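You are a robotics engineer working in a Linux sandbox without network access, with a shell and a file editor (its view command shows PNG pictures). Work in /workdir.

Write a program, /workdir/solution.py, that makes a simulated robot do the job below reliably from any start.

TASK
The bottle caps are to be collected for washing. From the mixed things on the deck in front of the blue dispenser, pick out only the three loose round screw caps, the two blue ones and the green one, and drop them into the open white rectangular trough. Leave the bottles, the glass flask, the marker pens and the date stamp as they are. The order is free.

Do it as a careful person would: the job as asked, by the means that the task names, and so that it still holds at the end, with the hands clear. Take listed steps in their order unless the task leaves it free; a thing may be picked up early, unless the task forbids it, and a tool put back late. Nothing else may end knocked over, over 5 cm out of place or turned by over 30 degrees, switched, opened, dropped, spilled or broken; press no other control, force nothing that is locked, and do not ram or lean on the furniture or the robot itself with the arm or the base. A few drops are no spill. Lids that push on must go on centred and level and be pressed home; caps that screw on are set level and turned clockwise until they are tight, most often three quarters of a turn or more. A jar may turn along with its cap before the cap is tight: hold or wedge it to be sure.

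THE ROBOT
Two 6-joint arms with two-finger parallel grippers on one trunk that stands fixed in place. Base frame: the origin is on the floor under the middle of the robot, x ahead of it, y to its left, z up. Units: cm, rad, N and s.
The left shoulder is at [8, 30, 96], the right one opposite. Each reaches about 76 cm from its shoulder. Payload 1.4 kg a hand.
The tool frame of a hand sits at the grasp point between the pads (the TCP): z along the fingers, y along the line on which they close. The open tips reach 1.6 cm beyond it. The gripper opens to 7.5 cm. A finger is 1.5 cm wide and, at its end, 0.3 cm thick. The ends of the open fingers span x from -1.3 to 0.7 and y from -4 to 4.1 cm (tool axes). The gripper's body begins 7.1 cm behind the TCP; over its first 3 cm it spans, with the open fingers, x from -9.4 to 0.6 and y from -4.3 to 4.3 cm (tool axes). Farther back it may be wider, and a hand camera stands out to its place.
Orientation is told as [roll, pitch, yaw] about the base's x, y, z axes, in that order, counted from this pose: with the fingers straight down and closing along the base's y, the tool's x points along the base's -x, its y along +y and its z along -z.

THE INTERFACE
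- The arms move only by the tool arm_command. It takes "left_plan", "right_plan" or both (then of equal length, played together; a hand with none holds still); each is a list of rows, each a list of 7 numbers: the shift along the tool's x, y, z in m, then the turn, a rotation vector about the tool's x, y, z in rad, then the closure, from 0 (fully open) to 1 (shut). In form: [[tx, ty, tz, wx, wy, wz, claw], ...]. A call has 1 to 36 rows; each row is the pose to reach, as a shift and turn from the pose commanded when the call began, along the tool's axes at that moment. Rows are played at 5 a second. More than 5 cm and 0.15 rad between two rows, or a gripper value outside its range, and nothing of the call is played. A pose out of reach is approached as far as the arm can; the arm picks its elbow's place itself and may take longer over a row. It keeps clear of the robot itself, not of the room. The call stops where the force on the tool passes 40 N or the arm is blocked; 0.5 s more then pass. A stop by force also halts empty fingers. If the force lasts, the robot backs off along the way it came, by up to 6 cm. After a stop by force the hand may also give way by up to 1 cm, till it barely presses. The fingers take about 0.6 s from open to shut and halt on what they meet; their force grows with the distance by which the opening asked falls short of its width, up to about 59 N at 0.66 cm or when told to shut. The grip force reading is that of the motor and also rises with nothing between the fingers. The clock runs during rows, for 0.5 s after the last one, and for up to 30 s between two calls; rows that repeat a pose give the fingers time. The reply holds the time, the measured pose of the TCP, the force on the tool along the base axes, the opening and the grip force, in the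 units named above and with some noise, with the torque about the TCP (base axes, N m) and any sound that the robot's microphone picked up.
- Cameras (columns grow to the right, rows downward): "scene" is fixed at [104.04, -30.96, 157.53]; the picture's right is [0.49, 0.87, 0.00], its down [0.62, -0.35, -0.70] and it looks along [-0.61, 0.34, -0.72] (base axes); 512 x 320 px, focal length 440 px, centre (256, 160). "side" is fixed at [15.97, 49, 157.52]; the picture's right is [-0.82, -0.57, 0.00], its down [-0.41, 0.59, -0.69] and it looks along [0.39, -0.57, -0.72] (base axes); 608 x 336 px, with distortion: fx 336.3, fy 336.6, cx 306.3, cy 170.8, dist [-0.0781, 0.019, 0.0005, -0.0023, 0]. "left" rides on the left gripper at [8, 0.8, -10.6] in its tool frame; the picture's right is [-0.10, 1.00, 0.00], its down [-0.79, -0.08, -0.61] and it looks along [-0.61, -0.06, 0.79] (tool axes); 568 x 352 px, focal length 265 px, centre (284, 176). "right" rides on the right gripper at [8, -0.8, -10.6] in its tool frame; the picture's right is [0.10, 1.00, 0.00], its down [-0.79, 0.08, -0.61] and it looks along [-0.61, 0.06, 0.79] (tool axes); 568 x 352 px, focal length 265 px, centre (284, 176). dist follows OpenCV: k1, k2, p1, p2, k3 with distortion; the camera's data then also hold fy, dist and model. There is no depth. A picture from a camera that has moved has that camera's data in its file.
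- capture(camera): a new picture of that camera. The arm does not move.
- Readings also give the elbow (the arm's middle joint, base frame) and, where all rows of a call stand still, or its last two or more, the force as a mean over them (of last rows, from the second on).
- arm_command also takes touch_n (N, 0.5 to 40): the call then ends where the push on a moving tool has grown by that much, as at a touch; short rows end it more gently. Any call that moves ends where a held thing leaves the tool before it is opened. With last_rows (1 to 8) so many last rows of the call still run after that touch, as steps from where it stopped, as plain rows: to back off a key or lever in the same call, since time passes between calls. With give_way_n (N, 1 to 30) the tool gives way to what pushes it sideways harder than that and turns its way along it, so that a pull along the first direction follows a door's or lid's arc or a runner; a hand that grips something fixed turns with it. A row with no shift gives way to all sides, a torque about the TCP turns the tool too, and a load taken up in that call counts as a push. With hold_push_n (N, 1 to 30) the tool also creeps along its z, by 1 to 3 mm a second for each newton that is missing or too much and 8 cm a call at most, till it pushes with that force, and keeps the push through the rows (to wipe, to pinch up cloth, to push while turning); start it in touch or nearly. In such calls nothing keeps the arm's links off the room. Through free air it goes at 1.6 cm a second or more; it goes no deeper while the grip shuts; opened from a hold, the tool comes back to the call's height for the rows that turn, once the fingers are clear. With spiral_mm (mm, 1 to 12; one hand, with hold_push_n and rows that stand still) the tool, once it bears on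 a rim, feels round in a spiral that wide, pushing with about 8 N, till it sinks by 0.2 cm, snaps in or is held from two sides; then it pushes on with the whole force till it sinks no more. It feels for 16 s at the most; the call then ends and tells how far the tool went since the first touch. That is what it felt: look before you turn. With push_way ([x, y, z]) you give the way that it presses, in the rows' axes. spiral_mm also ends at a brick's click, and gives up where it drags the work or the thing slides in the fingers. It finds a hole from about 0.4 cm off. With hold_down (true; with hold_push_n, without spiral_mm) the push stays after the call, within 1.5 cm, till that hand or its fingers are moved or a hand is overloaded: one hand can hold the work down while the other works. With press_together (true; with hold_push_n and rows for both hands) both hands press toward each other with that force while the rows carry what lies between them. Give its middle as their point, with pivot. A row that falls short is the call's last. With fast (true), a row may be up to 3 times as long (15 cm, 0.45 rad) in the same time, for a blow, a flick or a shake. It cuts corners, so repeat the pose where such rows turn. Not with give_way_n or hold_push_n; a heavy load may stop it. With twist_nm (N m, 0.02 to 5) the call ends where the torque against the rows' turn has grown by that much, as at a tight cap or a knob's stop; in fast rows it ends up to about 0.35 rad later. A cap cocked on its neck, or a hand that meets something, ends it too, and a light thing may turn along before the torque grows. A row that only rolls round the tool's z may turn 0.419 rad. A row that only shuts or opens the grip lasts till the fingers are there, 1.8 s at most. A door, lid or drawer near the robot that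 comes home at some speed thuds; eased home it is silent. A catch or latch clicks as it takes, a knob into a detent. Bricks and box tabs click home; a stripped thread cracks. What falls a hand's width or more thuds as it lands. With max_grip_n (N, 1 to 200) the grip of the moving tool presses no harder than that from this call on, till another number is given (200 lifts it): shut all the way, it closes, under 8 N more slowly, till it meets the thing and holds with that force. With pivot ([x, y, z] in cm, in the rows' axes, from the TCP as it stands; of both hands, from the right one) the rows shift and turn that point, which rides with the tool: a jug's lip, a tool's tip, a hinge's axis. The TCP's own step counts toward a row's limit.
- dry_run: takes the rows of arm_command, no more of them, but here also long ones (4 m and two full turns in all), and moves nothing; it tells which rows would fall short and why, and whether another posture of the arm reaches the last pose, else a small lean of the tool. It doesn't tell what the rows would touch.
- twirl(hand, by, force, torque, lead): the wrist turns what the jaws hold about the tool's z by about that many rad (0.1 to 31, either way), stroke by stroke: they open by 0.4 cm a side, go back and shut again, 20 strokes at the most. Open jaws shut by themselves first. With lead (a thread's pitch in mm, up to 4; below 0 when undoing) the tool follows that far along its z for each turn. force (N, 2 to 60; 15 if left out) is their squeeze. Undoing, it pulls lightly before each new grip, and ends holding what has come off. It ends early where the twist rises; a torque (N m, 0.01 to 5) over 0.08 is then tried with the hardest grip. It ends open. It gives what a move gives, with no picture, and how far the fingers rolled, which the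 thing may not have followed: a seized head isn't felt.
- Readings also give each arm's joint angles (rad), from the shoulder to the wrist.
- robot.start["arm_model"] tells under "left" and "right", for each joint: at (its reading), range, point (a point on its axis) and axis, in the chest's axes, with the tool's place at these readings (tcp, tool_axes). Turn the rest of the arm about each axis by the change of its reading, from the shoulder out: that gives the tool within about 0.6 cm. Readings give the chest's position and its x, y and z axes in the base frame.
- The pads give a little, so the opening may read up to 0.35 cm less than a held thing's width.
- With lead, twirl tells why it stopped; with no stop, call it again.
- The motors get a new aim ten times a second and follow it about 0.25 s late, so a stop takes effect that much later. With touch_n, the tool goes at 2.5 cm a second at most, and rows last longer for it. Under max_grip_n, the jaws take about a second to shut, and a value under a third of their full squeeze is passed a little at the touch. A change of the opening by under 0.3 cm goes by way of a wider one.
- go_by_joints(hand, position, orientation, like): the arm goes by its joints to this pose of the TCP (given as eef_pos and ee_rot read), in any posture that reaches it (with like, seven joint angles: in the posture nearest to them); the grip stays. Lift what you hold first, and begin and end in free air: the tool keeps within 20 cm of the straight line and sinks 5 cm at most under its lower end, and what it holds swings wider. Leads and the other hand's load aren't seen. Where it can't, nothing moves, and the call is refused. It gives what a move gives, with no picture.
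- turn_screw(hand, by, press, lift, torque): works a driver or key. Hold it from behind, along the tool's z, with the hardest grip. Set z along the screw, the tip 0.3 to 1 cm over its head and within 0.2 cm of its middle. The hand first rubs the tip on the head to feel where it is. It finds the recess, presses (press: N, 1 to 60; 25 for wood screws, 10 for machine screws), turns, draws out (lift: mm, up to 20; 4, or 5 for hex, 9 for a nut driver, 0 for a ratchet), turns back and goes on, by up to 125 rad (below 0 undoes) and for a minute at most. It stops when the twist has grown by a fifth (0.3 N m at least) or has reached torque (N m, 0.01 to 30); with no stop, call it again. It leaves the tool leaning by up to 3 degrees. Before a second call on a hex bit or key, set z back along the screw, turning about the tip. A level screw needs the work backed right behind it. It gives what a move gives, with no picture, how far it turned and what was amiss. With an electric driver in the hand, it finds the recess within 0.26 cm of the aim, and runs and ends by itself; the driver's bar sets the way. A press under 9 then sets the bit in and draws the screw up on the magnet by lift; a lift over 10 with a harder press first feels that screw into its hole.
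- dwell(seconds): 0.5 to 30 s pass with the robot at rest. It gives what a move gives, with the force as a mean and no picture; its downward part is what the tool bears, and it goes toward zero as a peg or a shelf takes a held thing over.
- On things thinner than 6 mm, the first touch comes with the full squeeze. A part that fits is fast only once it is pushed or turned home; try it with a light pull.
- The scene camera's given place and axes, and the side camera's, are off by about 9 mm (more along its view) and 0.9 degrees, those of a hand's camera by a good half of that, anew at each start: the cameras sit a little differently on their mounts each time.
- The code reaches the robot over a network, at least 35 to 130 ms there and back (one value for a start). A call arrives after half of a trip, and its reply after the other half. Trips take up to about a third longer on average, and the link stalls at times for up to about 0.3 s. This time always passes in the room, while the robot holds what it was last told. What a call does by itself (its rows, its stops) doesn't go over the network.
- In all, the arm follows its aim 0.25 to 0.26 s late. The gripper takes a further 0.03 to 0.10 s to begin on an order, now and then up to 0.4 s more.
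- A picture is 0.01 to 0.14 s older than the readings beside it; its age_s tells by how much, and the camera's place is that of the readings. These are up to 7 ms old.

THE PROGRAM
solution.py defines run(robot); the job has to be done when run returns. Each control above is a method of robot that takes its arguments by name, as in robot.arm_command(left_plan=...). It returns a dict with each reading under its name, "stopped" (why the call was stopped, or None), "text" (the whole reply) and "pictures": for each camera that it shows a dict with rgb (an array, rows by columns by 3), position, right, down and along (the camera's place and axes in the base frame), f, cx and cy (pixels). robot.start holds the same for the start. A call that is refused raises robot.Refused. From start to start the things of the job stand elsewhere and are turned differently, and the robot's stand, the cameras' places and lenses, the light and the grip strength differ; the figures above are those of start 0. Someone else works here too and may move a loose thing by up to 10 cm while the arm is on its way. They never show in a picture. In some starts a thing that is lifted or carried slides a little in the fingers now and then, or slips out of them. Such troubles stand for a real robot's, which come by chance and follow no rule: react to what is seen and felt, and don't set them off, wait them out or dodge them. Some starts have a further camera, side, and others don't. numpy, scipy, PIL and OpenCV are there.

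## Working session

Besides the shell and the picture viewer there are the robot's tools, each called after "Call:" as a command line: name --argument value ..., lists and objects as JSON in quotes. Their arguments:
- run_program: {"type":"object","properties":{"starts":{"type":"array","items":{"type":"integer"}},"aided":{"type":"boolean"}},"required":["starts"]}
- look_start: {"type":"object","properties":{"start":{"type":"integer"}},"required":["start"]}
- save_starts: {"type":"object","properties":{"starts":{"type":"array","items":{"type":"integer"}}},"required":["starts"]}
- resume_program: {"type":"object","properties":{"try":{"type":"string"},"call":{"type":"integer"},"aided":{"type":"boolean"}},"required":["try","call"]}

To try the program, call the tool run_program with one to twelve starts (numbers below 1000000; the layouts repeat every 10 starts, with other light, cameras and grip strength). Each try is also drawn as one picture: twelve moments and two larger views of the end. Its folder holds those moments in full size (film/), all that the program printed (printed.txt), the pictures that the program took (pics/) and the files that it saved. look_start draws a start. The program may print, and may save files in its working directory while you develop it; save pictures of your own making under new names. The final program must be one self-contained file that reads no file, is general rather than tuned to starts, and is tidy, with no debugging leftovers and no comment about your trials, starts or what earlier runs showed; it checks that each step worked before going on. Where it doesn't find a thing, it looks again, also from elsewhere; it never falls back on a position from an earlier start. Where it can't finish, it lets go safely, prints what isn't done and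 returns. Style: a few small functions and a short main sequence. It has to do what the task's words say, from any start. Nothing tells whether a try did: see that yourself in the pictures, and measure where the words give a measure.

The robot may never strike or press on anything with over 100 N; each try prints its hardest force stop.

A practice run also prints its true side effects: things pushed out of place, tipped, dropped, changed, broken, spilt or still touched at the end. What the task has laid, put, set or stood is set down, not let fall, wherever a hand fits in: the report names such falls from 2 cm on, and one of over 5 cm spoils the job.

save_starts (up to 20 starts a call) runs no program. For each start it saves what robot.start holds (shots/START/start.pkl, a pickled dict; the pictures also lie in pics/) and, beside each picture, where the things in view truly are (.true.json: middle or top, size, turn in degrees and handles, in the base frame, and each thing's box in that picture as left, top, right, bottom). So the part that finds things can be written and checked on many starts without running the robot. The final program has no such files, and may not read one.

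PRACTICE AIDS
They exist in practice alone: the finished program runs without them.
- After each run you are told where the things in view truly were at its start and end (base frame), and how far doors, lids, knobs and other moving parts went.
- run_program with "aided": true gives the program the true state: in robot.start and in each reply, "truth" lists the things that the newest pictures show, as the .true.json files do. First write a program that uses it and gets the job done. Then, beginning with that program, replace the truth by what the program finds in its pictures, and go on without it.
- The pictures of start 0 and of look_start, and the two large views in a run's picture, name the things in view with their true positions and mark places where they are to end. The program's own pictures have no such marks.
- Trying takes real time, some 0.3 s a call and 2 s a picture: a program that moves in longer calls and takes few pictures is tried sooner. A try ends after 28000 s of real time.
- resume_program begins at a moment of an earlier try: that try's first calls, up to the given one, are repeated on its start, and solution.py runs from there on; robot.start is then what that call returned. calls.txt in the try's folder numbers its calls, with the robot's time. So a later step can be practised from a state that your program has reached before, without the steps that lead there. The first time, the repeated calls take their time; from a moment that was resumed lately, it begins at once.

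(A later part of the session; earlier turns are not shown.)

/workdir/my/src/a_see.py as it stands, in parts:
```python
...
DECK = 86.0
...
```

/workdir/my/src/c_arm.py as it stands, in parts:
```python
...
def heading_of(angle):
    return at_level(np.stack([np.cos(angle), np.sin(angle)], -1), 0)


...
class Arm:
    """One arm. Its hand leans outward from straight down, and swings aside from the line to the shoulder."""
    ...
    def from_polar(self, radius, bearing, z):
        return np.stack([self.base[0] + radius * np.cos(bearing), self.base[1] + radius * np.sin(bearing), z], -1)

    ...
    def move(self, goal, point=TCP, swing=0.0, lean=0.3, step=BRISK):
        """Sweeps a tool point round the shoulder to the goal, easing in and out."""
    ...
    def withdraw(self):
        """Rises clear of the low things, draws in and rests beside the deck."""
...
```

```bash
cd /workdir/my; cat src/z_dev.py; cat ed.py chk.py; cat /workdir/solution.py; ls /workdir/runs/027_start999998; tail -30 /workdir/runs/027_start999998/calls.txt
```

```text
# ================= development harness =================
import pickle, functools, traceback, time as _time
_OUT=open('dev.txt','w'); LOG=[]; T={}; NOW=[0]
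def say(*a): print('%6.1f'%NOW[0],*a,file=_OUT,flush=True)
def _fmt(r):
    if isinstance(r,Cap): return f'{r.kind.name}@{r.centre}'
    if isinstance(r,Arm): return r.side
    if isinstance(r,(tuple,list)): return '('+', '.join(map(_fmt,r))+')'
    if isinstance(r,(float,np.floating)): return '%.2f'%r
    return str(r)
SHORT={'wide blue screw cap':'W','narrow blue screw cap':'N','sterile water bottle cap':'G'}
NAME={'wide blue cap':'wide blue screw cap','narrow blue cap':'narrow blue screw cap','green cap':'sterile water bottle cap'}
def local(n):
    t=T['white reagent trough']; c=np.array(T[n]['centre'])
    return np.append((c[:2]-t['centre'][:2])@spin(np.radians(t['yaw'])),c[2])
class Spy:
    def __init__(s,robot): s.r=robot; s.start=robot.start; s.Refused=robot.Refused; s.note(robot.start)
    def note(s,r):
        NOW[0]=r.get('t',NOW[0])
        for t in r.get('truth',[]):
            o=T.get(t['name'])
            if o and t['name']!=HELD[0] and 'centre' in t and (np.linalg.norm(np.subtract(t['centre'],o['centre']))>0.35): say('      MOVED',t['name'],o['centre'],t['centre'],o.get('yaw'),t.get('yaw'),t.get('tilt'))
            T[t['name']]=t
            if t['name']==HELD[0] and HAND[0] and HAND[0]+'_eef_pos' in r:
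                k=HAND[0]; A=Rotation.from_euler('xyz',r[k+'_ee_rot']).as_matrix()@FINGERS_DOWN
                INH.append(f"{(np.array(t['centre'])-r[k+'_eef_pos'])@A}/{t['tilt']}/{r[k+'_grip_width']}".replace(' ',',').replace(',,',',').replace('[,','['))
    def __getattr__(s,n):
        def f(**k):
            if n=='capture' and NOSIDE and k['camera']=='side': raise s.Refused('no side')
            if n=='arm_command' and SLIP==1: maybe_slip(k)
            r=getattr(s.r,n)(**k); s.note(r)
            if n=='capture': LOG.append(dict(tag=TAG[0],t=NOW[0],cam=k['camera'],pic=r['pictures'][k['camera']],truth=dict(T),fresh=[t['name'] for t in r.get('truth',[])]))
            elif r.get('stopped'): say('      STOPPED',r['stopped'])
            if n!='capture' and any(w in r['text'] for w in('thud','sound','heard')): say('      SOUND',[l for l in r['text'].split('\n') if any(w in l for w in('thud','sound','heard'))])
            return r
        return f
SLIPPED=set(); RNG=np.random.default_rng()
def maybe_slip(k):
    rows=k.get('left_plan') or k.get('right_plan')
    if HELD[0] and HELD[0] not in SLIPPED and TAG[0] in('pick_up','sight_trough') and rows[0][6]==1 and len(rows)>8 and RNG.random()<0.5:
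        i=RNG.integers(0,len(rows)-6); w={'W':4.6,'N':4.2,'G':3.8}[SHORT[HELD[0]]]
        for r in rows[i:i+5]: r[6]=1-(w+0.6)/7.5
        SLIPPED.add(HELD[0]); say('      SLIP',SHORT[HELD[0]],TAG[0],i,len(rows))
HAND=[None]; INH=[]; TAG=['']; HELD=[None]; DEPTH=[0]
def trace(name,after=None,show=True):
    f=globals()[name]
    def g(*a,**k):
        old=TAG[0]; TAG[0]=name; t0=_time.process_time()
        try: r=f(*a,**k)
        except Setback as e: say(name,'SETBACK',e); raise
        finally: TAG[0]=old
        extra=after(r,*a,**k) if after else ''
        if show and extra is not None: say(name,_fmt(r) if show is True else '',extra)
        return r
    globals()[name]=g
def _sight(r,arm,cap,*a):
    LOG[-1].update(place=arm.place,axes=arm.axes,opening=arm.opening,side=arm.side)
    cam=np.array(LOG[-1]['pic']['position'])-arm.where(arm.camera)
    return f"err {r-T[NAME[cap.kind.name]]['centre'] if T else ''} tipmiss {tip_goal(cap,r)-arm.where(TIP)} lean {np.degrees(arm.posture()[4]):.0f} swing {np.degrees(arm.posture()[3]):.0f} mount {np.median(arm.mount_errors,0) if arm.mount_errors else None} n{len(arm.mount_errors)} drift {np.linalg.norm(cam):.2f}"
trace('sight_cap',_sight,show=1)
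trace('choose',lambda r,arms,scene,caps,f:f"| caps {_fmt(caps)} grasp {_fmt(plan_grasp(r[1],scene,r[0]))} drops {_fmt([plan_drop(a,scene,r[0])[0] for a in arms])}")
def _pick(r,arm,scene,cap): return f'w {arm.opening} shift {scene.shift}'
trace('pick_up',_pick)
_pu=pick_up
def pick_up(arm,scene,cap):
    g=arm.grip
    def grip(o):
        if o==0: HELD[0]=NAME[cap.kind.name]; HAND[0]=arm.side
        g(o)
    arm.grip=grip
    try: return _pu(arm,scene,cap)
    finally: del arm.grip
def _refit(r,view,rim,yaw,pivot):
    if not T: return f'{r[0]:.2f} {r[1]-rim}'
    true=pivot-T[HELD[0]]['centre']+T['white reagent trough']['centre']+2*UP
    return f'{r[0]:.2f} prior err {rim-true} fit err {r[1]-true} tilt {T[HELD[0]]["tilt"]}'
trace('refit_trough',_refit,show=1)
_nf=Arm.note_fingertips
def nf(s,view):
    n=len(s.mount_errors); _nf(s,view)
    if TAG[0]=='calibrate': LOG[-1].update(cal=(s.place,s.axes,s.opening)); say('calibrate',s.side,s.mount_errors[n:],'lean %.0f r %.0f'%(np.degrees(s.posture()[4]),s.posture()[0]))
Arm.note_fingertips=nf
trace('calibrate',show=False); trace('plan_rest'); trace('look_out',show=1); trace('approach',show=False); trace('sight_trough',show=False)
def _survey(r,robot,e):
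    HELD[0]=None
    if INH: say('inhand',' '.join(INH)); INH.clear()
    return f"offs {r.offsets} areas {np.array(list(r.areas.values()))} bottle {r.bottle} sight {[(c,p[:2],round(float(q),2)) for c,p,q in r.sightings]}"+(f"\n         TRUE trough {T['white reagent trough']['centre']} {T['white reagent trough']['yaw']} "+' '.join(f"{s}{local(n)}/{T[n]['tilt']}" for n,s in SHORT.items()) if T else '')
trace('survey',_survey,show=1)
_low=lower
def lower(arm,scene,goal,held,lean):
    try: _low(arm,scene,goal,held,lean)
    except Setback as e: say('lower SETBACK',e); raise
    HAND[0]=None; old=TAG[0]; TAG[0]='release'
    if T: arm.look()
    TAG[0]=old
    say('release',f'goal {scene.local(goal)} {goal[2]:.1f} r {arm.polar(goal+scene.shift)[0]:.1f} miss {arm.where(held)-goal-scene.shift} lean {np.degrees(arm.posture()[4]):.0f} w {arm.opening}',f'true local {local(HELD[0])} tilt {T[HELD[0]]["tilt"]} err {np.array(T[HELD[0]]["centre"])-T["white reagent trough"]["centre"]-(goal-scene.rim+2*UP)}' if T else '')
_play=Arm.play; _PL=open('play.txt','w')
def play(s,places,axes,**o):
    a0,p0,t0=s.aim.copy(),s.place,NOW[0]
    try: _play(s,places,axes,**o)
    finally:
        r=s.reading; k=s.side
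        print('%6.1f'%NOW[0],TAG[0],k[0],'rows',len(places),'dt %.1f'%(NOW[0]-t0),'cmd',places[-1]-a0,'moved',s.place-p0,'lag',places[-1]-s.place,'rot',np.degrees(Rotation.from_matrix(s.axes.T@axes[-1]).as_rotvec()).round(1),'w',s.opening,'F',r[k+'_ft_force'],'q',r[k+'_joint angles'],file=_PL,flush=True)
Arm.play=play
def scatter(robot,arms):
    scene=survey(robot,None); caps=scene.caps(list(KINDS)); off=caps[2].centre[:2]-[68,-18]
    others=[(p+off,1.0) for p in np.linspace([74.6,-15],[79.4,-28],12)]+[(p+off,1.0) for p in np.linspace([55.8,-28],[58.2,-41.5],12)]+[(off+[81,-9],3.0),(off+[83.5,3],3.6),(scene.bottle[:2],4)]
    for _ in range(3000):
        cap=caps[RNG.integers(3)]; c=cap.centre+RNG.uniform(6,10)*heading_of(RNG.uniform(0,6.283)); R=cap.kind.radius
        gap=min([np.linalg.norm(c[:2]-p)-r-R for p,r in others+[(k.centre[:2],k.kind.radius) for k in caps if k is not cap]]+[outside(*(np.abs(scene.local(c))-TROUGH[:2]/2))-R])
        if gap<1.0 or c[0]<off[0]+50: continue
        arm=min(arms,key=lambda a:plan_grasp(a,scene,cap)[0]); moved=cap._replace(centre=c)
        old=scene.sightings; scene.sightings=[s for s in old if s[1] is not cap.centre]
        cost=min(plan_grasp(a,scene,moved)[0] for a in arms)
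        zs=np.arange(87.2,91.6,0.5); g=clearance(arm,scene,moved,2*R+1,at_level(np.tile(c[:2],(len(zs),1)),0)+zs[:,None]*UP,TIP,0.0,0.8)[0]; scene.sightings=old
        if (g>0.7).any() and (gap<2.5 or cost>1.5): break
    z=zs[np.argmax(g>0.7)]; print('SCATTER',cap.kind.name,'to',c[:2],'gap %.1f cost %.1f z %.1f r %.0f'%(gap,cost,z,min(a.polar(c)[0] for a in arms)))
    approach(robot,arm,scene,cap); held,lean=pick_up(arm,scene,cap)
    arm.move(at_level(c[:2],CARRY)+scene.shift,held,0.0,lean,STEADY)
    with suppress(Setback): lower(arm,scene,at_level(c[:2],z),held,lean)
    arm.grip(2*R+0.9); arm.withdraw()
_ca=collect_all
def collect_all(robot,arms,wanted):
    if SLIP==2: scatter(robot,arms)
    _ca(robot,arms,wanted)
_run=run
def run(robot):
    np.set_printoptions(precision=2,suppress=True,linewidth=250)
    if NOSIDE: robot.start['pictures'].pop('side',None)
    try: _run(Spy(robot))
    except BaseException: say(traceback.format_exc()); raise
    finally:
        if T:
            ok=all(within(local(n),INNER) and T[n]['centre'][2]<RIM for n in SHORT)
            print('RESULT','ok' if ok else 'FAIL',' '.join(f"{s}{local(n)}/{T[n]['tilt']}" for n,s in SHORT.items()))
        pickle.dump(LOG,open('log.pkl','wb'))
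def sub(p,a,b,new):
    s=open(p).read(); i=s.index(a); j=s.index(b,i) if b else len(s); open(p,'w').write(s[:i]+new+s[j:])
def rep(p,a,b):
    s=open(p).read(); assert a in s,a; open(p,'w').write(s.replace(a,b))
A,B,C,D,E,Z=['/workdir/my/src/'+n for n in('a_see.py','b_scene.py','c_arm.py','d_plan.py','e_job.py','z_dev.py')]
import sys,numpy as np
# lines: start  trough x y yaw  then three caps x y z
for ln in sys.stdin:
    v=list(map(float,ln.split())); a=np.radians(v[3]); R=np.array([[np.cos(a),-np.sin(a)],[np.sin(a),np.cos(a)]])
    C=np.reshape(v[4:],(3,3)); loc=(C[:,:2]-v[1:3])@R
    print(int(v[0]),'ok' if (np.abs(loc)<[6.1,4.0]).all() and (C[:,2]<90).all() else 'FAIL',np.c_[loc,C[:,2]].round(1).tolist())
def run(robot):
    print(robot.start["text"])
    for rows in ([[0,0,0,0,0,0,0.38]]*4,):
        r = robot.arm_command(right_plan=rows); print(r["text"])
calls.txt
dev.txt
film
film.png
log.pkl
pics
play.txt
printed.txt
solution.py
168 299.9 s arm_command
169 300.0 s capture
170 302.3 s arm_command
171 304.3 s arm_command
172 306.9 s arm_command
173 310.2 s arm_command
174 310.3 s capture
175 314.0 s arm_command
176 314.1 s capture
177 317.8 s capture
178 321.6 s arm_command
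179 324.0 s arm_command
180 325.8 s arm_command
181 327.5 s arm_command
182 329.1 s arm_command
183 329.2 s capture
184 331.4 s arm_command
185 333.2 s arm_command
186 336.0 s arm_command
187 340.2 s arm_command
188 341.3 s go_by_joints
189 341.4 s capture
190 346.2 s arm_command
191 346.3 s capture
192 349.7 s arm_command
193 350.8 s go_by_joints
194 358.1 s arm_command
195 358.2 s capture
196 361.7 s arm_command
197 362.7 s go_by_joints
```

```bash
cd /workdir/runs/027_start999998; tail -14 play.txt; tail -30 dev.txt; cat > /workdir/solution.py <<'E'
def run(robot):
    print(robot.start["text"])
    for rows in ([[0,0,0,0,0,0,0.38]]*4,):
        r = robot.arm_command(right_plan=rows, max_grip_n=25); print(r["text"])
E
```

```text
 314.0 sight_trough r rows 5 dt 3.8 cmd [3.73 1.45 0.  ] moved [ 3.71  1.39 -0.03] lag [ 0.04  0.08 -0.38] rot [-0.1  0.6 -0.1] w 3.63 F [-9.0, -3.3, -3.2] q [0.37, 0.927, 0.0, 0.695, 0.709, 1.573, 0.002]
 321.6  r rows 10 dt 7.6 cmd [ 5.26  2.45 -2.45] moved [ 5.24  2.4  -3.18] lag [0.06 0.13 0.34] rot [-0.2 -0.6 -0.1] w 3.63 F [-1.4, -0.2, -0.4] q [0.375, 1.145, 0.0, 0.499, 0.539, 1.573, 0.002]
 324.0  r rows 6 dt 2.4 cmd [ 0.04  0.02 -2.96] moved [ 0.23  0.11 -1.37] lag [-0.13  0.04 -1.25] rot [-0.1  1.2 -0.1] w 3.63 F [-12.0, -4.5, -0.7] q [0.375, 1.189, 0.0, 0.459, 0.546, 1.571, 0.0]
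 325.8  r rows 3 dt 1.8 cmd [-0.08  0.02 -0.75] moved [ 0.33  0.27 -0.5 ] lag [-0.54 -0.21 -1.5 ] rot [ 0.1  2.5 -0. ] w 3.63 F [-3.0, -1.2, 0.5] q [0.377, 1.201, 0.0, 0.464, 0.517, 1.571, 0.0]
 327.5  r rows 2 dt 1.7 cmd [-0.28 -0.14 -0.45] moved [-0.19 -0.02 -0.01] lag [-0.63 -0.33 -1.95] rot [ 0.1  3.3 -0. ] w 3.63 F [5.5, 2.3, 2.1] q [0.379, 1.178, 0.0, 0.508, 0.499, 1.571, 0.0]
 329.1  r rows 2 dt 1.6 cmd [-0.16 -0.13 -0.45] moved [-0.19 -0.18 -0.11] lag [-0.61 -0.28 -2.28] rot [0.  3.2 0. ] w 3.63 F [-12.4, -4.8, 0.0] q [0.377, 1.196, 0.0, 0.464, 0.545, 1.571, 0.0]
 331.4  r rows 1 dt 2.3 cmd [0. 0. 0.] moved [0.21 0.09 0.16] lag [-0.82 -0.37 -2.44] rot [0.  3.9 0. ] w 4.65 F [-4.6, -1.8, -1.0] q [0.377, 1.197, 0.0, 0.463, 0.531, 1.571, 0.0]
 333.2  r rows 3 dt 1.8 cmd [-0.46 -0.18  3.17] moved [-1.3  -0.59 -0.33] lag [0.84 0.41 3.5 ] rot [-0.  -1.2 -0.1] w 4.65 F [12.7, 5.3, 0.9] q [0.375, 1.052, 0.0, 0.759, 0.384, 1.571, 0.002]
 336.0  r rows 8 dt 2.8 cmd [-11.16  -4.42   0.  ] moved [-10.8   -4.25   0.6 ] lag [0.48 0.24 2.9 ] rot [-0.1 -0.3 -0.1] w 4.65 F [6.5, 2.0, -0.1] q [0.377, 0.597, 0.0, 1.443, 0.307, 1.571, 0.0]
 340.2  r rows 15 dt 4.2 cmd [-24.18  -9.57   0.  ] moved [-24.29  -9.51   0.39] lag [0.59 0.18 2.51] rot [ 0.1  0.1 -0.1] w 4.65 F [2.4, 1.6, 0.9] q [0.377, 0.084, 0.0, 1.943, 0.911, 1.569, 0.002]
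 346.2 look_out l rows 16 dt 4.9 cmd [ 13.75 -21.34  12.  ] moved [ 13.24 -21.04  12.21] lag [ 0.18 -0.26 -0.13] rot [0.1 0.  0.4] w 5.46 F [-4.8, 3.6, -3.0] q [0.478, 0.382, 0.0, 1.108, 1.051, 1.571, 0.003]
 349.7 look_out l rows 11 dt 3.5 cmd [-14.17   7.42 -11.  ] moved [-13.94   7.   -11.24] lag [-0.06  0.16  0.11] rot [-0.1 -0.3 -0. ] w 5.46 F [3.0, -1.0, 1.1] q [0.485, 0.105, 0.0, 1.822, 1.021, 1.571, 0.002]
 358.1 look_out r rows 15 dt 7.3 cmd [15.28 18.12 12.  ] moved [15.32 17.84 12.69] lag [ 0.04  0.23 -0.22] rot [-0.   0.3 -0.2] w 4.65 F [-3.9, -3.0, -3.8] q [0.401, 0.384, 0.0, 1.105, 1.047, 1.571, 0.0]
 361.7 look_out r rows 11 dt 3.6 cmd [-14.71  -6.3  -11.  ] moved [-14.53  -5.99 -11.29] lag [-0.14 -0.08  0.07] rot [ 0.1 -0.3 -0.2] w 4.65 F [1.8, 1.4, -0.7] q [0.405, 0.106, 0.0, 1.82, 1.023, 1.569, 0.002]
 260.8 sight_cap  err [0.48 0.42 0.96] tipmiss [-0.27 -0.1  -0.68] lean 46 swing 0 mount [ 0.05 -0.4   0.37] n16 drift 0.08
 262.5 sight_cap  err [0.5  0.38 0.98] tipmiss [-0.11 -0.08 -0.08] lean 46 swing -0 mount [ 0.05 -0.4   0.37] n17 drift 0.07
 269.5 pick_up ([ 0.4  -0.    1.19], 0.80) w 3.65 shift [1.01 0.64 0.93]
 269.5       SLIP G sight_trough 1 12
 272.9 sight_trough SETBACK the right hand is empty
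 282.1 inhand [1.39,-0.26,1.41]/0/3.65 [1.51,-0.2,,1.53]/2/3.65 [1.36,-0.16,1.47]/1/3.65 [7.65,-10.05,,6.05]/0/0.01 [7.63,-10.13,,6.,]/0/4.69 [-1.44,-10.24,14.08]/0/4.69 [-25.06,-10.39,13.37]/0/4.69 [-28.65,11.06,11.57]/0/4.69
 282.1 survey  offs {'scene': array([0., 0., 0.])} areas [31.75  0.  ] bottle [71.16 22.14 94.65] sight [('green', array([ 62.7 , -18.85]), 1.72)]
         TRUE trough [68.2, -4.4, 88.0] -76.0 W[-3.13 -0.97 87.4 ]/0 N[ 3.42 -1.57 87.4 ]/0 G[12.69 -8.21 86.8 ]/0
 282.1 choose (green cap@[ 62.7  -18.85  86.85], right) | caps (green cap@[ 62.7  -18.85  86.85]) grasp (0.50, 2.14, 0.00, 0.80) drops (7.35, 3.93)
 290.8 sight_cap  err [1.04 0.67 1.19] tipmiss [10.39  2.33 -6.75] lean 46 swing -0 mount [ 0.05 -0.4   0.37] n17 drift 0.08
 294.9 sight_cap  err [0.81 0.61 1.  ] tipmiss [ 4.67  1.08 -5.09] lean 46 swing 0 mount [ 0.05 -0.4   0.37] n17 drift 0.08
 297.5 sight_cap  err [0.61 0.49 0.93] tipmiss [ 2.05  0.48 -2.57] lean 46 swing 0 mount [ 0.05 -0.4   0.37] n18 drift 0.04
 299.9 sight_cap  err [0.48 0.45 0.87] tipmiss [ 0.16  0.05 -0.3 ] lean 46 swing 0 mount [ 0.05 -0.4   0.37] n19 drift 0.06
 306.9 pick_up ([0.36 0.   1.55], 0.80) w 3.63 shift [1.08 0.6  0.82]
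 310.2 refit_trough  0.60 prior err [ 0.34 -0.49 -0.02] fit err [-0.06 -0.24 -0.07] tilt 3
 314.0 refit_trough  0.66 prior err [ 0.24 -0.38 -0.19] fit err [-0.19 -0.   -0.  ] tilt 3
 325.8       MOVED narrow blue screw cap [67.5, -8.1, 87.4] [67.8, -7.9, 87.4] -12.0 -12.0 2
 329.1       MOVED narrow blue screw cap [67.7, -7.9, 87.4] [67.3, -8.1, 87.4] -12.0 -12.0 0
 329.1 release goal [-1.01 -1.45] 89.0 r 69.2 miss [0.09 0.04 0.64] lean 50 w 3.63 true local [ 1.19  0.63 89.2 ] tilt 2 err [-0.74 -0.34  0.2 ]
 336.0       MOVED wide blue screw cap [66.7, -1.6, 87.4] [58.7, -4.2, 87.4] -5.0 3.0 0
 336.0       MOVED white reagent trough [68.3, -4.3, 88.0] [60.5, -6.8, 88.0] -76.0 -67.0 0
 336.0       MOVED narrow blue screw cap [67.3, -8.0, 87.4] [60.3, -10.5, 87.4] -12.0 -3.0 0
 340.2       MOVED wide blue screw cap [58.7, -4.2, 87.4] [48.3, -8.4, 87.4] 3.0 4.0 0
 340.2       MOVED white reagent trough [60.5, -6.8, 88.0] [50.1, -10.9, 88.0] -67.0 -66.0 0
 340.2       MOVED narrow blue screw cap [60.3, -10.5, 87.4] [49.9, -14.7, 87.4] -3.0 -2.0 0
 341.3 inhand [1.42,-0.32,1.63]/0/3.69 [1.52,-0.25,1.68]/5/3.63 [1.46,-0.25,1.71]/3/3.63 [1.53,-0.52,1.54]/3/3.63 [1.69,-0.38,1.62]/3/3.63 [2.27,-0.42,1.4,]/3/3.63 [2.35,-0.44,1.18]/1/3.63 [2.32,-0.44,1.2,]/1/3.63 [2.2,-0.49,1.36]/1/3.63 [2.26,-0.39,1.1,]/2/3.63
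 341.3 survey  offs {} areas [] bottle [71.16 22.15 94.65] sight []
         TRUE trough [50.1, -10.9, 88.0] -66.0 W[-3.02 -0.63 87.4 ]/0 N[ 3.39 -1.73 87.4 ]/0 G[ 1.2   1.22 88.2 ]/37
 350.8 look_out  
 362.7 look_out  
```

Call:
resume_program --try "027_start999998" --call 184 --aided true

```text
start 999998: the program ran to its end; ended at 332 s after 1 calls; force stops 0; side effects: small blue bottle/cap is still touched; picture: runs/028_start999998/film.png
truly, at the start (base frame, cm): wide blue screw cap middle [63.0, 11.0, 87.0], turned 0.0 degrees; white reagent trough middle [68.3, -4.3, 88.0], turned -75.0 degrees; narrow blue screw cap middle [57.0, 1.0, 87.0], turned 0.0 degrees; sterile water bottle cap middle [68.0, -18.0, 86.8], turned 0.0 degrees; blue marker pen middle [57.0, -34.8, 86.9], turned 10.0 degrees; blue marker cap middle [57.9, -39.9, 86.9], turned 10.0 degrees; blue bottle middle [70.4, 22.4, 94.6], turned 89.0 degrees; black marker cap middle [75.2, -16.6, 86.9], turned 20.0 degrees; black marker pen middle [77.0, -21.5, 86.9], turned 20.0 degrees; tall glass flask middle [82.8, 27.7, 98.5], turned 0.0 degrees
truly, at the end (base frame, cm): wide blue screw cap middle [66.8, -0.6, 87.4], turned -10.0 degrees; white reagent trough middle [68.1, -4.2, 88.0], turned -77.0 degrees; narrow blue screw cap middle [67.2, -8.4, 87.4], turned -21.0 degrees; sterile water bottle cap middle [61.5, -22.1, 86.8], turned 23.0 degrees; black marker cap middle [75.2, -16.6, 86.9], turned 20.0 degrees; date stamp middle [81.0, -9.0, 90.2], turned 0.0 degrees; sterile water bottle middle [83.6, -0.9, 92.6], turned -83.0 degrees; black marker pen middle [77.0, -21.5, 86.9], turned 20.0 degrees; blue bottle middle [70.4, 22.4, 94.6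], turned 89.0 degrees; blue marker pen middle [57.0, -34.8, 86.9], turned 10.0 degrees; white feed hose middle [88.1, 17.5, 107.7]; dispenser plate carrier middle [103.1, -10.9, 97.0], slid to 0.0 (shut 0.0, open 14.8); blue marker cap middle [57.9, -39.9, 86.9], turned 10.0 degrees; tall glass flask middle [82.8, 27.7, 98.5], turned 0.0 degrees; blue pump cover middle [103.5, -4.3, 111.8], turned to -0.0 degrees (shut 0.0, open 95.0)
truly, parts that move: dispenser plate carrier slides from 0 (shut) to 148 (open) mm: 0 at the start, 0 to 0 on the way, 0 at the end; blue pump cover turns from 0 (shut) to 95 (open) degrees: -0 at the start, -0 to -0 on the way, -0 at the end
t: 330.9
left_eef_pos: [33.03, 30.0, 93.95]
left_ee_rot: [0.0, -0.148, -0.004]
left_ft_force: [-0.5, -0.1, -0.4]
left_mean force: [0.39, 0.03, -0.42]
left_wrist_torque: [-0.02, -0.01, -0.01]
left_grip_width: 5.47
left_finger_force: 0.0
left_joint angles: [0.0, 0.035, 0.0, 1.937, 1.021, 1.571, -0.003]
left_elbow: [8.73, 29.89, 122.41]
right_eef_pos: [69.38, -4.98, 90.13]
right_ee_rot: [-0.004, -0.915, 0.379]
right_ft_force: [9.0, 2.6, 1.3]
right_mean force: [5.1, 1.9, 1.59]
right_wrist_torque: [-0.07, 0.04, 0.0]
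right_grip_width: 4.65
right_finger_force: 0.0
right_joint angles: [0.377, 1.222, 0.0, 0.461, 0.546, 1.573, -0.002]
right_elbow: [31.09, -19.95, 105.29]
right joints allow a turn about the tool's z of: [2.094, -2.094]
chest position: [0.0, 0.0, 96.01]
chest axes: [[1.0, 0.0, 0.0], [0.0, 1.0, 0.0], [0.0, 0.0, 1.0]]
t: 332.2
left_eef_pos: [33.03, 30.0, 93.95]
left_ee_rot: [0.0, -0.148, -0.004]
left_ft_force: [-0.4, 0.9, 0.0]
left_mean force: [0.46, 0.12, -0.17]
left_wrist_torque: [0.03, -0.03, -0.03]
left_grip_width: 5.47
left_finger_force: 0.0
left_joint angles: [0.0, 0.035, 0.0, 1.937, 1.021, 1.571, -0.003]
left_elbow: [8.73, 29.89, 122.41]
right_eef_pos: [69.38, -4.98, 90.13]
right_ee_rot: [-0.004, -0.915, 0.379]
right_ft_force: [8.0, 1.6, 1.9]
right_mean force: [8.02, 3.04, 1.78]
right_wrist_torque: [-0.05, 0.06, -0.03]
right_grip_width: 4.65
right_finger_force: 0.0
right_joint angles: [0.377, 1.22, 0.0, 0.461, 0.546, 1.573, -0.002]
right_elbow: [31.09, -19.95, 105.29]
right joints allow a turn about the tool's z of: [2.094, -2.094]
chest position: [0.0, 0.0, 96.01]
chest axes: [[1.0, 0.0, 0.0], [0.0, 1.0, 0.0], [0.0, 0.0, 1.0]]
```

```bash
cd /workdir/my; (cat src/a_see.py src/b_scene.py src/c_arm.py; cat <<'E'

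def run(robot):
    np.set_printoptions(precision=2, suppress=True)
    arm = Arm(robot, "right")
    def brief(tag):
        print(tag, arm.place, arm.reading["stopped"], [l for l in arm.reading["text"].split("\n") if not l.startswith(("left_", "right_", "chest", "t:", "right joints"))])
    arm.withdraw()
    arm.move(arm.from_polar(62, -0.35, DECK + 14), lean=0.6); brief("out")
    def rel(v, n, claw=0):
        d = arm.aim_axes.T @ np.array(v) / 100
        arm.reading = robot.arm_command(right_plan=[[*(d * k / n), 0, 0, 0, claw] for k in list(range(1, n + 1)) + [n] * 3]); brief(str(v))
    h = heading_of(-0.35)
    rel(8 * h, 5); rel(0 * h, 1); rel(-8 * h, 5)
    arm.withdraw()
    arm.move(arm.from_polar(50, 0.2, DECK + 4), lean=0.6); brief("low")
    for k in range(7):
        rel([0, 0, -1], 2)
    rel([0, 0, 0], 1, 0.3)
    rel([0, 0, 7], 5, 0.3)
E
) > /workdir/solution.py
```

```text
(no output)
```

Call:
run_program --starts '[0]'

```text
start 0: the program ran to its end; ended at 40 s after 20 calls; force stops 1, the hardest at 40 N; side effects: none; picture: runs/029_start0/film.png
truly, at the start (base frame, cm): wide blue screw cap middle [63.0, 11.0, 87.0], turned 0.0 degrees; white reagent trough middle [66.7, -4.6, 88.0], turned -101.0 degrees; narrow blue screw cap middle [57.0, 1.0, 87.0], turned 0.0 degrees; sterile water bottle cap middle [68.0, -18.0, 86.8], turned 0.0 degrees; blue marker pen middle [57.0, -34.8, 86.9], turned 10.0 degrees; blue marker cap middle [57.9, -39.9, 86.9], turned 10.0 degrees; blue bottle middle [67.0, 25.4, 94.6], turned -99.0 degrees; black marker cap middle [75.2, -16.6, 86.9], turned 20.0 degrees; black marker pen middle [77.0, -21.5, 86.9], turned 20.0 degrees; tall glass flask middle [82.8, 27.7,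 98.5], turned 0.0 degrees
truly, at the end (base frame, cm): wide blue screw cap middle [63.0, 11.0, 87.0], turned 0.0 degrees; white reagent trough middle [66.7, -4.6, 88.0], turned -101.0 degrees; narrow blue screw cap middle [57.0, 1.0, 87.0], turned 0.0 degrees; sterile water bottle cap middle [68.0, -18.0, 86.8], turned 0.0 degrees; blue marker pen middle [57.0, -34.8, 86.9], turned 10.0 degrees; blue marker cap middle [57.9, -39.9, 86.9], turned 10.0 degrees; black marker cap middle [75.2, -16.6, 86.9], turned 20.0 degrees; black marker pen middle [77.0, -21.5, 86.9], turned 20.0 degrees; blue bottle middle [67.0, 25.4, 94.6], turned -99.0 degrees; date stamp middle [81.0, -9.0, 90.2], turned 0.0 degrees; sterile water bottle middle [82.4, 2.6, 92.6], turned 129.0 degrees; clear microplate middle [78.5, -50.0, 101.7], turned 0.0 degrees; black microplate middle [78.5, -50.0, 105.7], turned 0.0 degrees; tall glass flask middle [82.8, 27.7, 98.5], turned 0.0 degrees
out [ 64.29 -50.96 100.05] None []
[ 7.51 -2.74  0.  ] [ 64.92 -51.24 100.62] None ['right hand out of reach, approached as far as the arm can: row 1 (row 1: the arm is stretched; short by 1.0 cm and 0.0 rad)']
[ 0. -0.  0.] [ 64.92 -51.25 100.61] None []
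[-7.51  2.74 -0.  ] [ 57.39 -48.61  99.13] None []
low [ 54.72 -20.25  90.14] None []
[0, 0, -1] [ 55.22 -20.1   89.77] None []
[0, 0, -1] [ 55.08 -20.12  88.63] None []
[0, 0, -1] [ 55.15 -20.07  87.67] None []
[0, 0, -1] [ 55.19 -20.1   87.55] None []
[0, 0, -1] [ 55.18 -20.11  87.51] None []
[0, 0, -1] [ 55.17 -20.13  87.46] None []
[0, 0, -1] [ 55.17 -20.1   87.41] None []
[0, 0, 0] [ 55.38 -20.17  87.62] stopped in row 1 (right hand): the force on the tool passed its limit at 40 N (the readings are from after the stop); the commanded pose is now the measured one ['stops so far: 1, the hardest at 40 N', 'stopped in row 1 (right hand): the force on the tool passed its limit at 40 N (the readings are from after the stop); the commanded pose is now the measured one']
[0, 0, 7] [ 55.08 -20.14  93.47] None ['stops so far: 1, the hardest at 40 N']
```

```bash
cd /workdir/runs/027_start999998; head -52 dev.txt | cut -c1-260
```

```text
  10.6 survey  offs {'scene': array([0., 0., 0.])} areas [0. 0.] bottle [71.17 22.14 94.65] sight [('blue', array([56.94,  1.06]), 2.03), ('blue', array([63.28, 10.95]), 2.22), ('green', array([ 67.48, -18.27]), 1.72)]
         TRUE trough [68.3, -4.3, 88.0] -75.0 W[-16.15  -1.16  87.  ]/0 N[-8.04 -9.54 87.  ]/0 G[13.16 -3.84 86.8 ]/0
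  10.6 choose (wide blue cap@[63.28 10.95 87.  ], left) | caps (wide blue cap@[63.28 10.95 87.  ], narrow blue cap@[56.94  1.06 87.  ], green cap@[ 67.48 -18.27  86.85]) grasp (0.52, 2.18, 0.00, 0.80) drops (2.81, 2.59)
  21.8 calibrate left [array([ 0.35, -0.01, -0.25])] lean 23 r 48
  24.2 calibrate left [array([ 0.37,  0.02, -0.23])] lean 23 r 46
  28.1 sight_cap  err [ 0.87 -0.85  0.65] tipmiss [10.16 -4.09 -6.32] lean 46 swing 0 mount [ 0.35  0.02 -0.23] n3 drift 0.04
  33.2 sight_cap  err [ 0.45 -0.69  0.53] tipmiss [ 4.26 -1.62 -4.95] lean 46 swing -0 mount [ 0.35  0.01 -0.23] n4 drift 0.04
  36.1 sight_cap  err [ 0.53 -0.58  0.47] tipmiss [ 2.22 -0.8  -2.64] lean 46 swing 0 mount [ 0.35  0.01 -0.23] n4 drift 0.02
  38.5 sight_cap  err [ 0.44 -0.37  0.45] tipmiss [ 0.14  0.04 -0.31] lean 46 swing 0 mount [ 0.35 -0.01 -0.23] n5 drift 0.04
  45.5 pick_up ([0.28 0.   1.41], 0.80) w 4.49 shift [ 0.16 -0.32  0.45]
  45.5       SLIP W sight_trough 4 13
  49.3 refit_trough  0.67 prior err [-2.88  6.57 -7.51] fit err [-2.56  6.27 -7.46] tilt 0
  53.2 sight_trough SETBACK the left hand is empty
  62.8 inhand [1.01,0.21,1.25]/0/4.49 [1.04,0.02,1.28]/1/4.49 [1.,,0.11,1.3,]/0/4.49 [10.08,5.01,2.71]/0/1.27 [12.74,5.,,-1.16]/0/0.01 [11.91,5.07,-1.59]/0/5.46 [3.7,5.1,8.,]/0/5.46 [-23.94,,5.17,12.99]/0/5.46 [-23.86,-21.7,,10.55]/0/5.46
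  62.8 survey  offs {'scene': array([0., 0., 0.])} areas [0. 0.] bottle [71.17 22.13 94.65] sight [('blue', array([56.94,  1.07]), 2.05), ('blue', array([58.46,  8.2 ]), 2.22), ('green', array([ 67.47, -18.25]), 1.71)]
         TRUE trough [68.3, -4.3, 88.0] -75.0 W[-14.57  -6.45  87.  ]/0 N[-8.04 -9.54 87.  ]/0 G[13.16 -3.84 86.8 ]/0
  62.8 choose (wide blue cap@[58.46  8.2  87.  ], right) | caps (wide blue cap@[58.46  8.2  87.  ], narrow blue cap@[56.94  1.07 87.  ], green cap@[ 67.47 -18.25  86.85]) grasp (0.71, 1.29, 0.00, 0.70) drops (2.92, 2.59)
  74.3 calibrate right [array([ 0.08, -0.37,  0.33])] lean 23 r 53
  76.3 calibrate right [array([ 0.06, -0.32,  0.38])] lean 23 r 51
  79.0 sight_cap  err [ 0.28 -5.04  0.25] tipmiss [ 8.06  1.17 -6.54] lean 40 swing 0 mount [ 0.08 -0.37  0.35] n3 drift 0.11
  83.3 sight_cap  err [-0.05 -5.33  0.61] tipmiss [ 3.75  2.78 -4.8 ] lean 46 swing 6 mount [ 0.07 -0.38  0.36] n4 drift 0.10
  85.7 sight_cap  err [-0.37 -5.39  0.69] tipmiss [ 1.37  1.31 -2.58] lean 46 swing 6 mount [ 0.07 -0.38  0.36] n4 drift 0.08
  88.2 sight_cap  err [-0.62 -5.51  0.82] tipmiss [-0.15  0.11 -0.26] lean 46 swing 6 mount [ 0.06 -0.4   0.37] n5 drift 0.09
  91.0 pick_up SETBACK the wide blue cap was not gripped across its middle
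 102.3 inhand [-1.74,4.13,4.59]/0/4.01 [-1.73,4.11,4.58]/0/5.52 [1.44,4.13,8.23]/0/5.52 [-6.48,4.37,17.12]/0/5.52 [-31.85,,5.75,14.67]/0/5.52 [-23.94,37.83,10.6,]/0/5.52
 102.3 survey  offs {'scene': array([0., 0., 0.])} areas [0. 0.] bottle [71.16 22.14 94.65] sight [('blue', array([56.94,  1.07]), 2.05), ('blue', array([58.45,  8.2 ]), 2.22), ('green', array([ 67.49, -18.26]), 1.7)]
         TRUE trough [68.3, -4.3, 88.0] -75.0 W[-14.57  -6.45  87.  ]/0 N[-8.04 -9.54 87.  ]/0 G[13.16 -3.84 86.8 ]/0
 102.3 choose (wide blue cap@[58.45  8.2  87.  ], right) | caps (wide blue cap@[58.45  8.2  87.  ], narrow blue cap@[56.94  1.07 87.  ], green cap@[ 67.49 -18.26  86.85]) grasp (0.77, 1.20, 0.10, 0.80) drops (3.49, 2.52)
 112.6 sight_cap  err [ 0.64 -4.81  0.72] tipmiss [ 9.44  7.11 -6.8 ] lean 46 swing 6 mount [ 0.06 -0.39  0.37] n6 drift 0.08
 117.1 sight_cap  err [-0.2 -5.   0.6] tipmiss [ 2.99  2.96 -5.07] lean 46 swing 6 mount [ 0.05 -0.4   0.37] n7 drift 0.09
 119.7 sight_cap  err [-0.41 -5.26  0.69] tipmiss [ 1.49  1.23 -2.53] lean 46 swing 6 mount [ 0.05 -0.4   0.37] n7 drift 0.11
 122.1 sight_cap  err [-0.68 -5.49  0.82] tipmiss [-0.26 -0.09 -0.37] lean 46 swing 6 mount [ 0.04 -0.39  0.38] n8 drift 0.11
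 123.9 sight_cap  err [-0.65 -5.47  0.82] tipmiss [-0.28 -0.17 -0.44] lean 46 swing 6 mount [ 0.04 -0.39  0.38] n8 drift 0.08
 125.7 sight_cap  err [-0.61 -5.47  0.85] tipmiss [-0.2  -0.12 -0.19] lean 46 swing 6 mount [ 0.05 -0.4   0.38] n9 drift 0.07
 128.7 pick_up SETBACK the wide blue cap was not gripped across its middle
 140.1 inhand [-1.62,3.93,4.45]/0/3.96 [-1.59,4.24,4.46]/0/5.48 [1.18,4.06,8.41]/0/5.48 [-6.75,4.25,17.3,]/0/5.48 [-32.04,,5.84,14.56]/0/5.48 [-24.01,37.8,,10.63]/0/5.48
 140.1 survey  offs {'scene': array([0., 0., 0.])} areas [0. 0.] bottle [71.17 22.14 94.65] sight [('blue', array([56.85,  1.2 ]), 2.02), ('blue', array([58.46,  8.2 ]), 2.22), ('green', array([ 67.47, -18.25]), 1.71)]
         TRUE trough [68.3, -4.3, 88.0] -75.0 W[-14.57  -6.45  87.  ]/0 N[-8.17 -9.61 87.  ]/0 G[13.16 -3.84 86.8 ]/0
 140.1 choose (wide blue cap@[58.46  8.2  87.  ], left) | caps (wide blue cap@[58.46  8.2  87.  ], narrow blue cap@[56.85  1.2  87.  ], green cap@[ 67.47 -18.25  86.85]) grasp (0.49, 1.33, 0.00, 0.80) drops (3.49, 2.52)
 150.4 sight_cap  err [ 0.78 -1.11  0.25] tipmiss [10.28 -0.33 -7.83] lean 46 swing 0 mount [ 0.36 -0.01 -0.23] n6 drift 0.04
 155.0 sight_cap  err [ 0.67 -0.57  0.44] tipmiss [ 4.89 -1.49 -4.36] lean 46 swing -0 mount [ 0.35 -0.01 -0.23] n7 drift 0.02
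 157.6 sight_cap  err [ 0.49 -0.41  0.44] tipmiss [ 2.02 -0.52 -2.55] lean 46 swing 0 mount [ 0.35 -0.   -0.22] n8 drift 0.03
 160.0 sight_cap  err [ 0.44 -0.25  0.44] tipmiss [ 0.37  0.15 -0.21] lean 46 swing -0 mount [ 0.35 -0.01 -0.22] n9 drift 0.02
 167.2 pick_up ([0.1  0.   1.46], 0.80) w 4.46 shift [ 0.29 -0.35  0.44]
 170.6 refit_trough  0.58 prior err [-0.34  0.03 -0.18] fit err [-0.23 -0.17 -0.13] tilt 0
 174.1 refit_trough  0.69 prior err [-0.5   0.06 -0.37] fit err [-0.32 -0.05 -0.13] tilt 5
 180.0 release goal [3.15 1.05] 91.5 r 68.8 miss [ 0.02  0.13 -0.  ] lean 53 w 4.46 true local [-3.47 -1.35 91.  ] tilt 7 err [-0.47  0.17 -0.5 ]
 191.5 inhand [0.95,0.05,1.36]/0/4.46 [0.97,0.12,1.4,]/1/4.46 [0.97,0.06,1.38]/0/4.46 [1.03,0.35,1.38]/0/4.46 [1.26,0.3,1.31]/5/4.46 [1.46,0.35,1.27]/7/4.46 [1.47,0.33,1.27]/7/4.46
 191.5 survey  offs {'scene': array([0., 0., 0.])} areas [16.25  0.  ] bottle [71.16 22.15 94.65] sight [('blue', array([56.85,  1.2 ]), 2.02), ('green', array([ 67.47, -18.27]), 1.72)]
         TRUE trough [68.3, -4.3, 88.0] -75.0 W[-3.05 -0.94 87.4 ]/0 N[-8.17 -9.61 87.  ]/0 G[13.16 -3.84 86.8 ]/0
 191.5 choose (narrow blue cap@[56.85  1.2  87.  ], right) | caps (narrow blue cap@[56.85  1.2  87.  ], green cap@[ 67.47 -18.27  86.85]) grasp (0.52, 2.14, 0.00, 0.80) drops (4.57, 2.27)
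 200.9 sight_cap  err [0.27 1.28 1.5 ] tipmiss [ 8.49  6.94 -6.63] lean 46 swing -0 mount [ 0.05 -0.4   0.38] n10 drift 0.08
```

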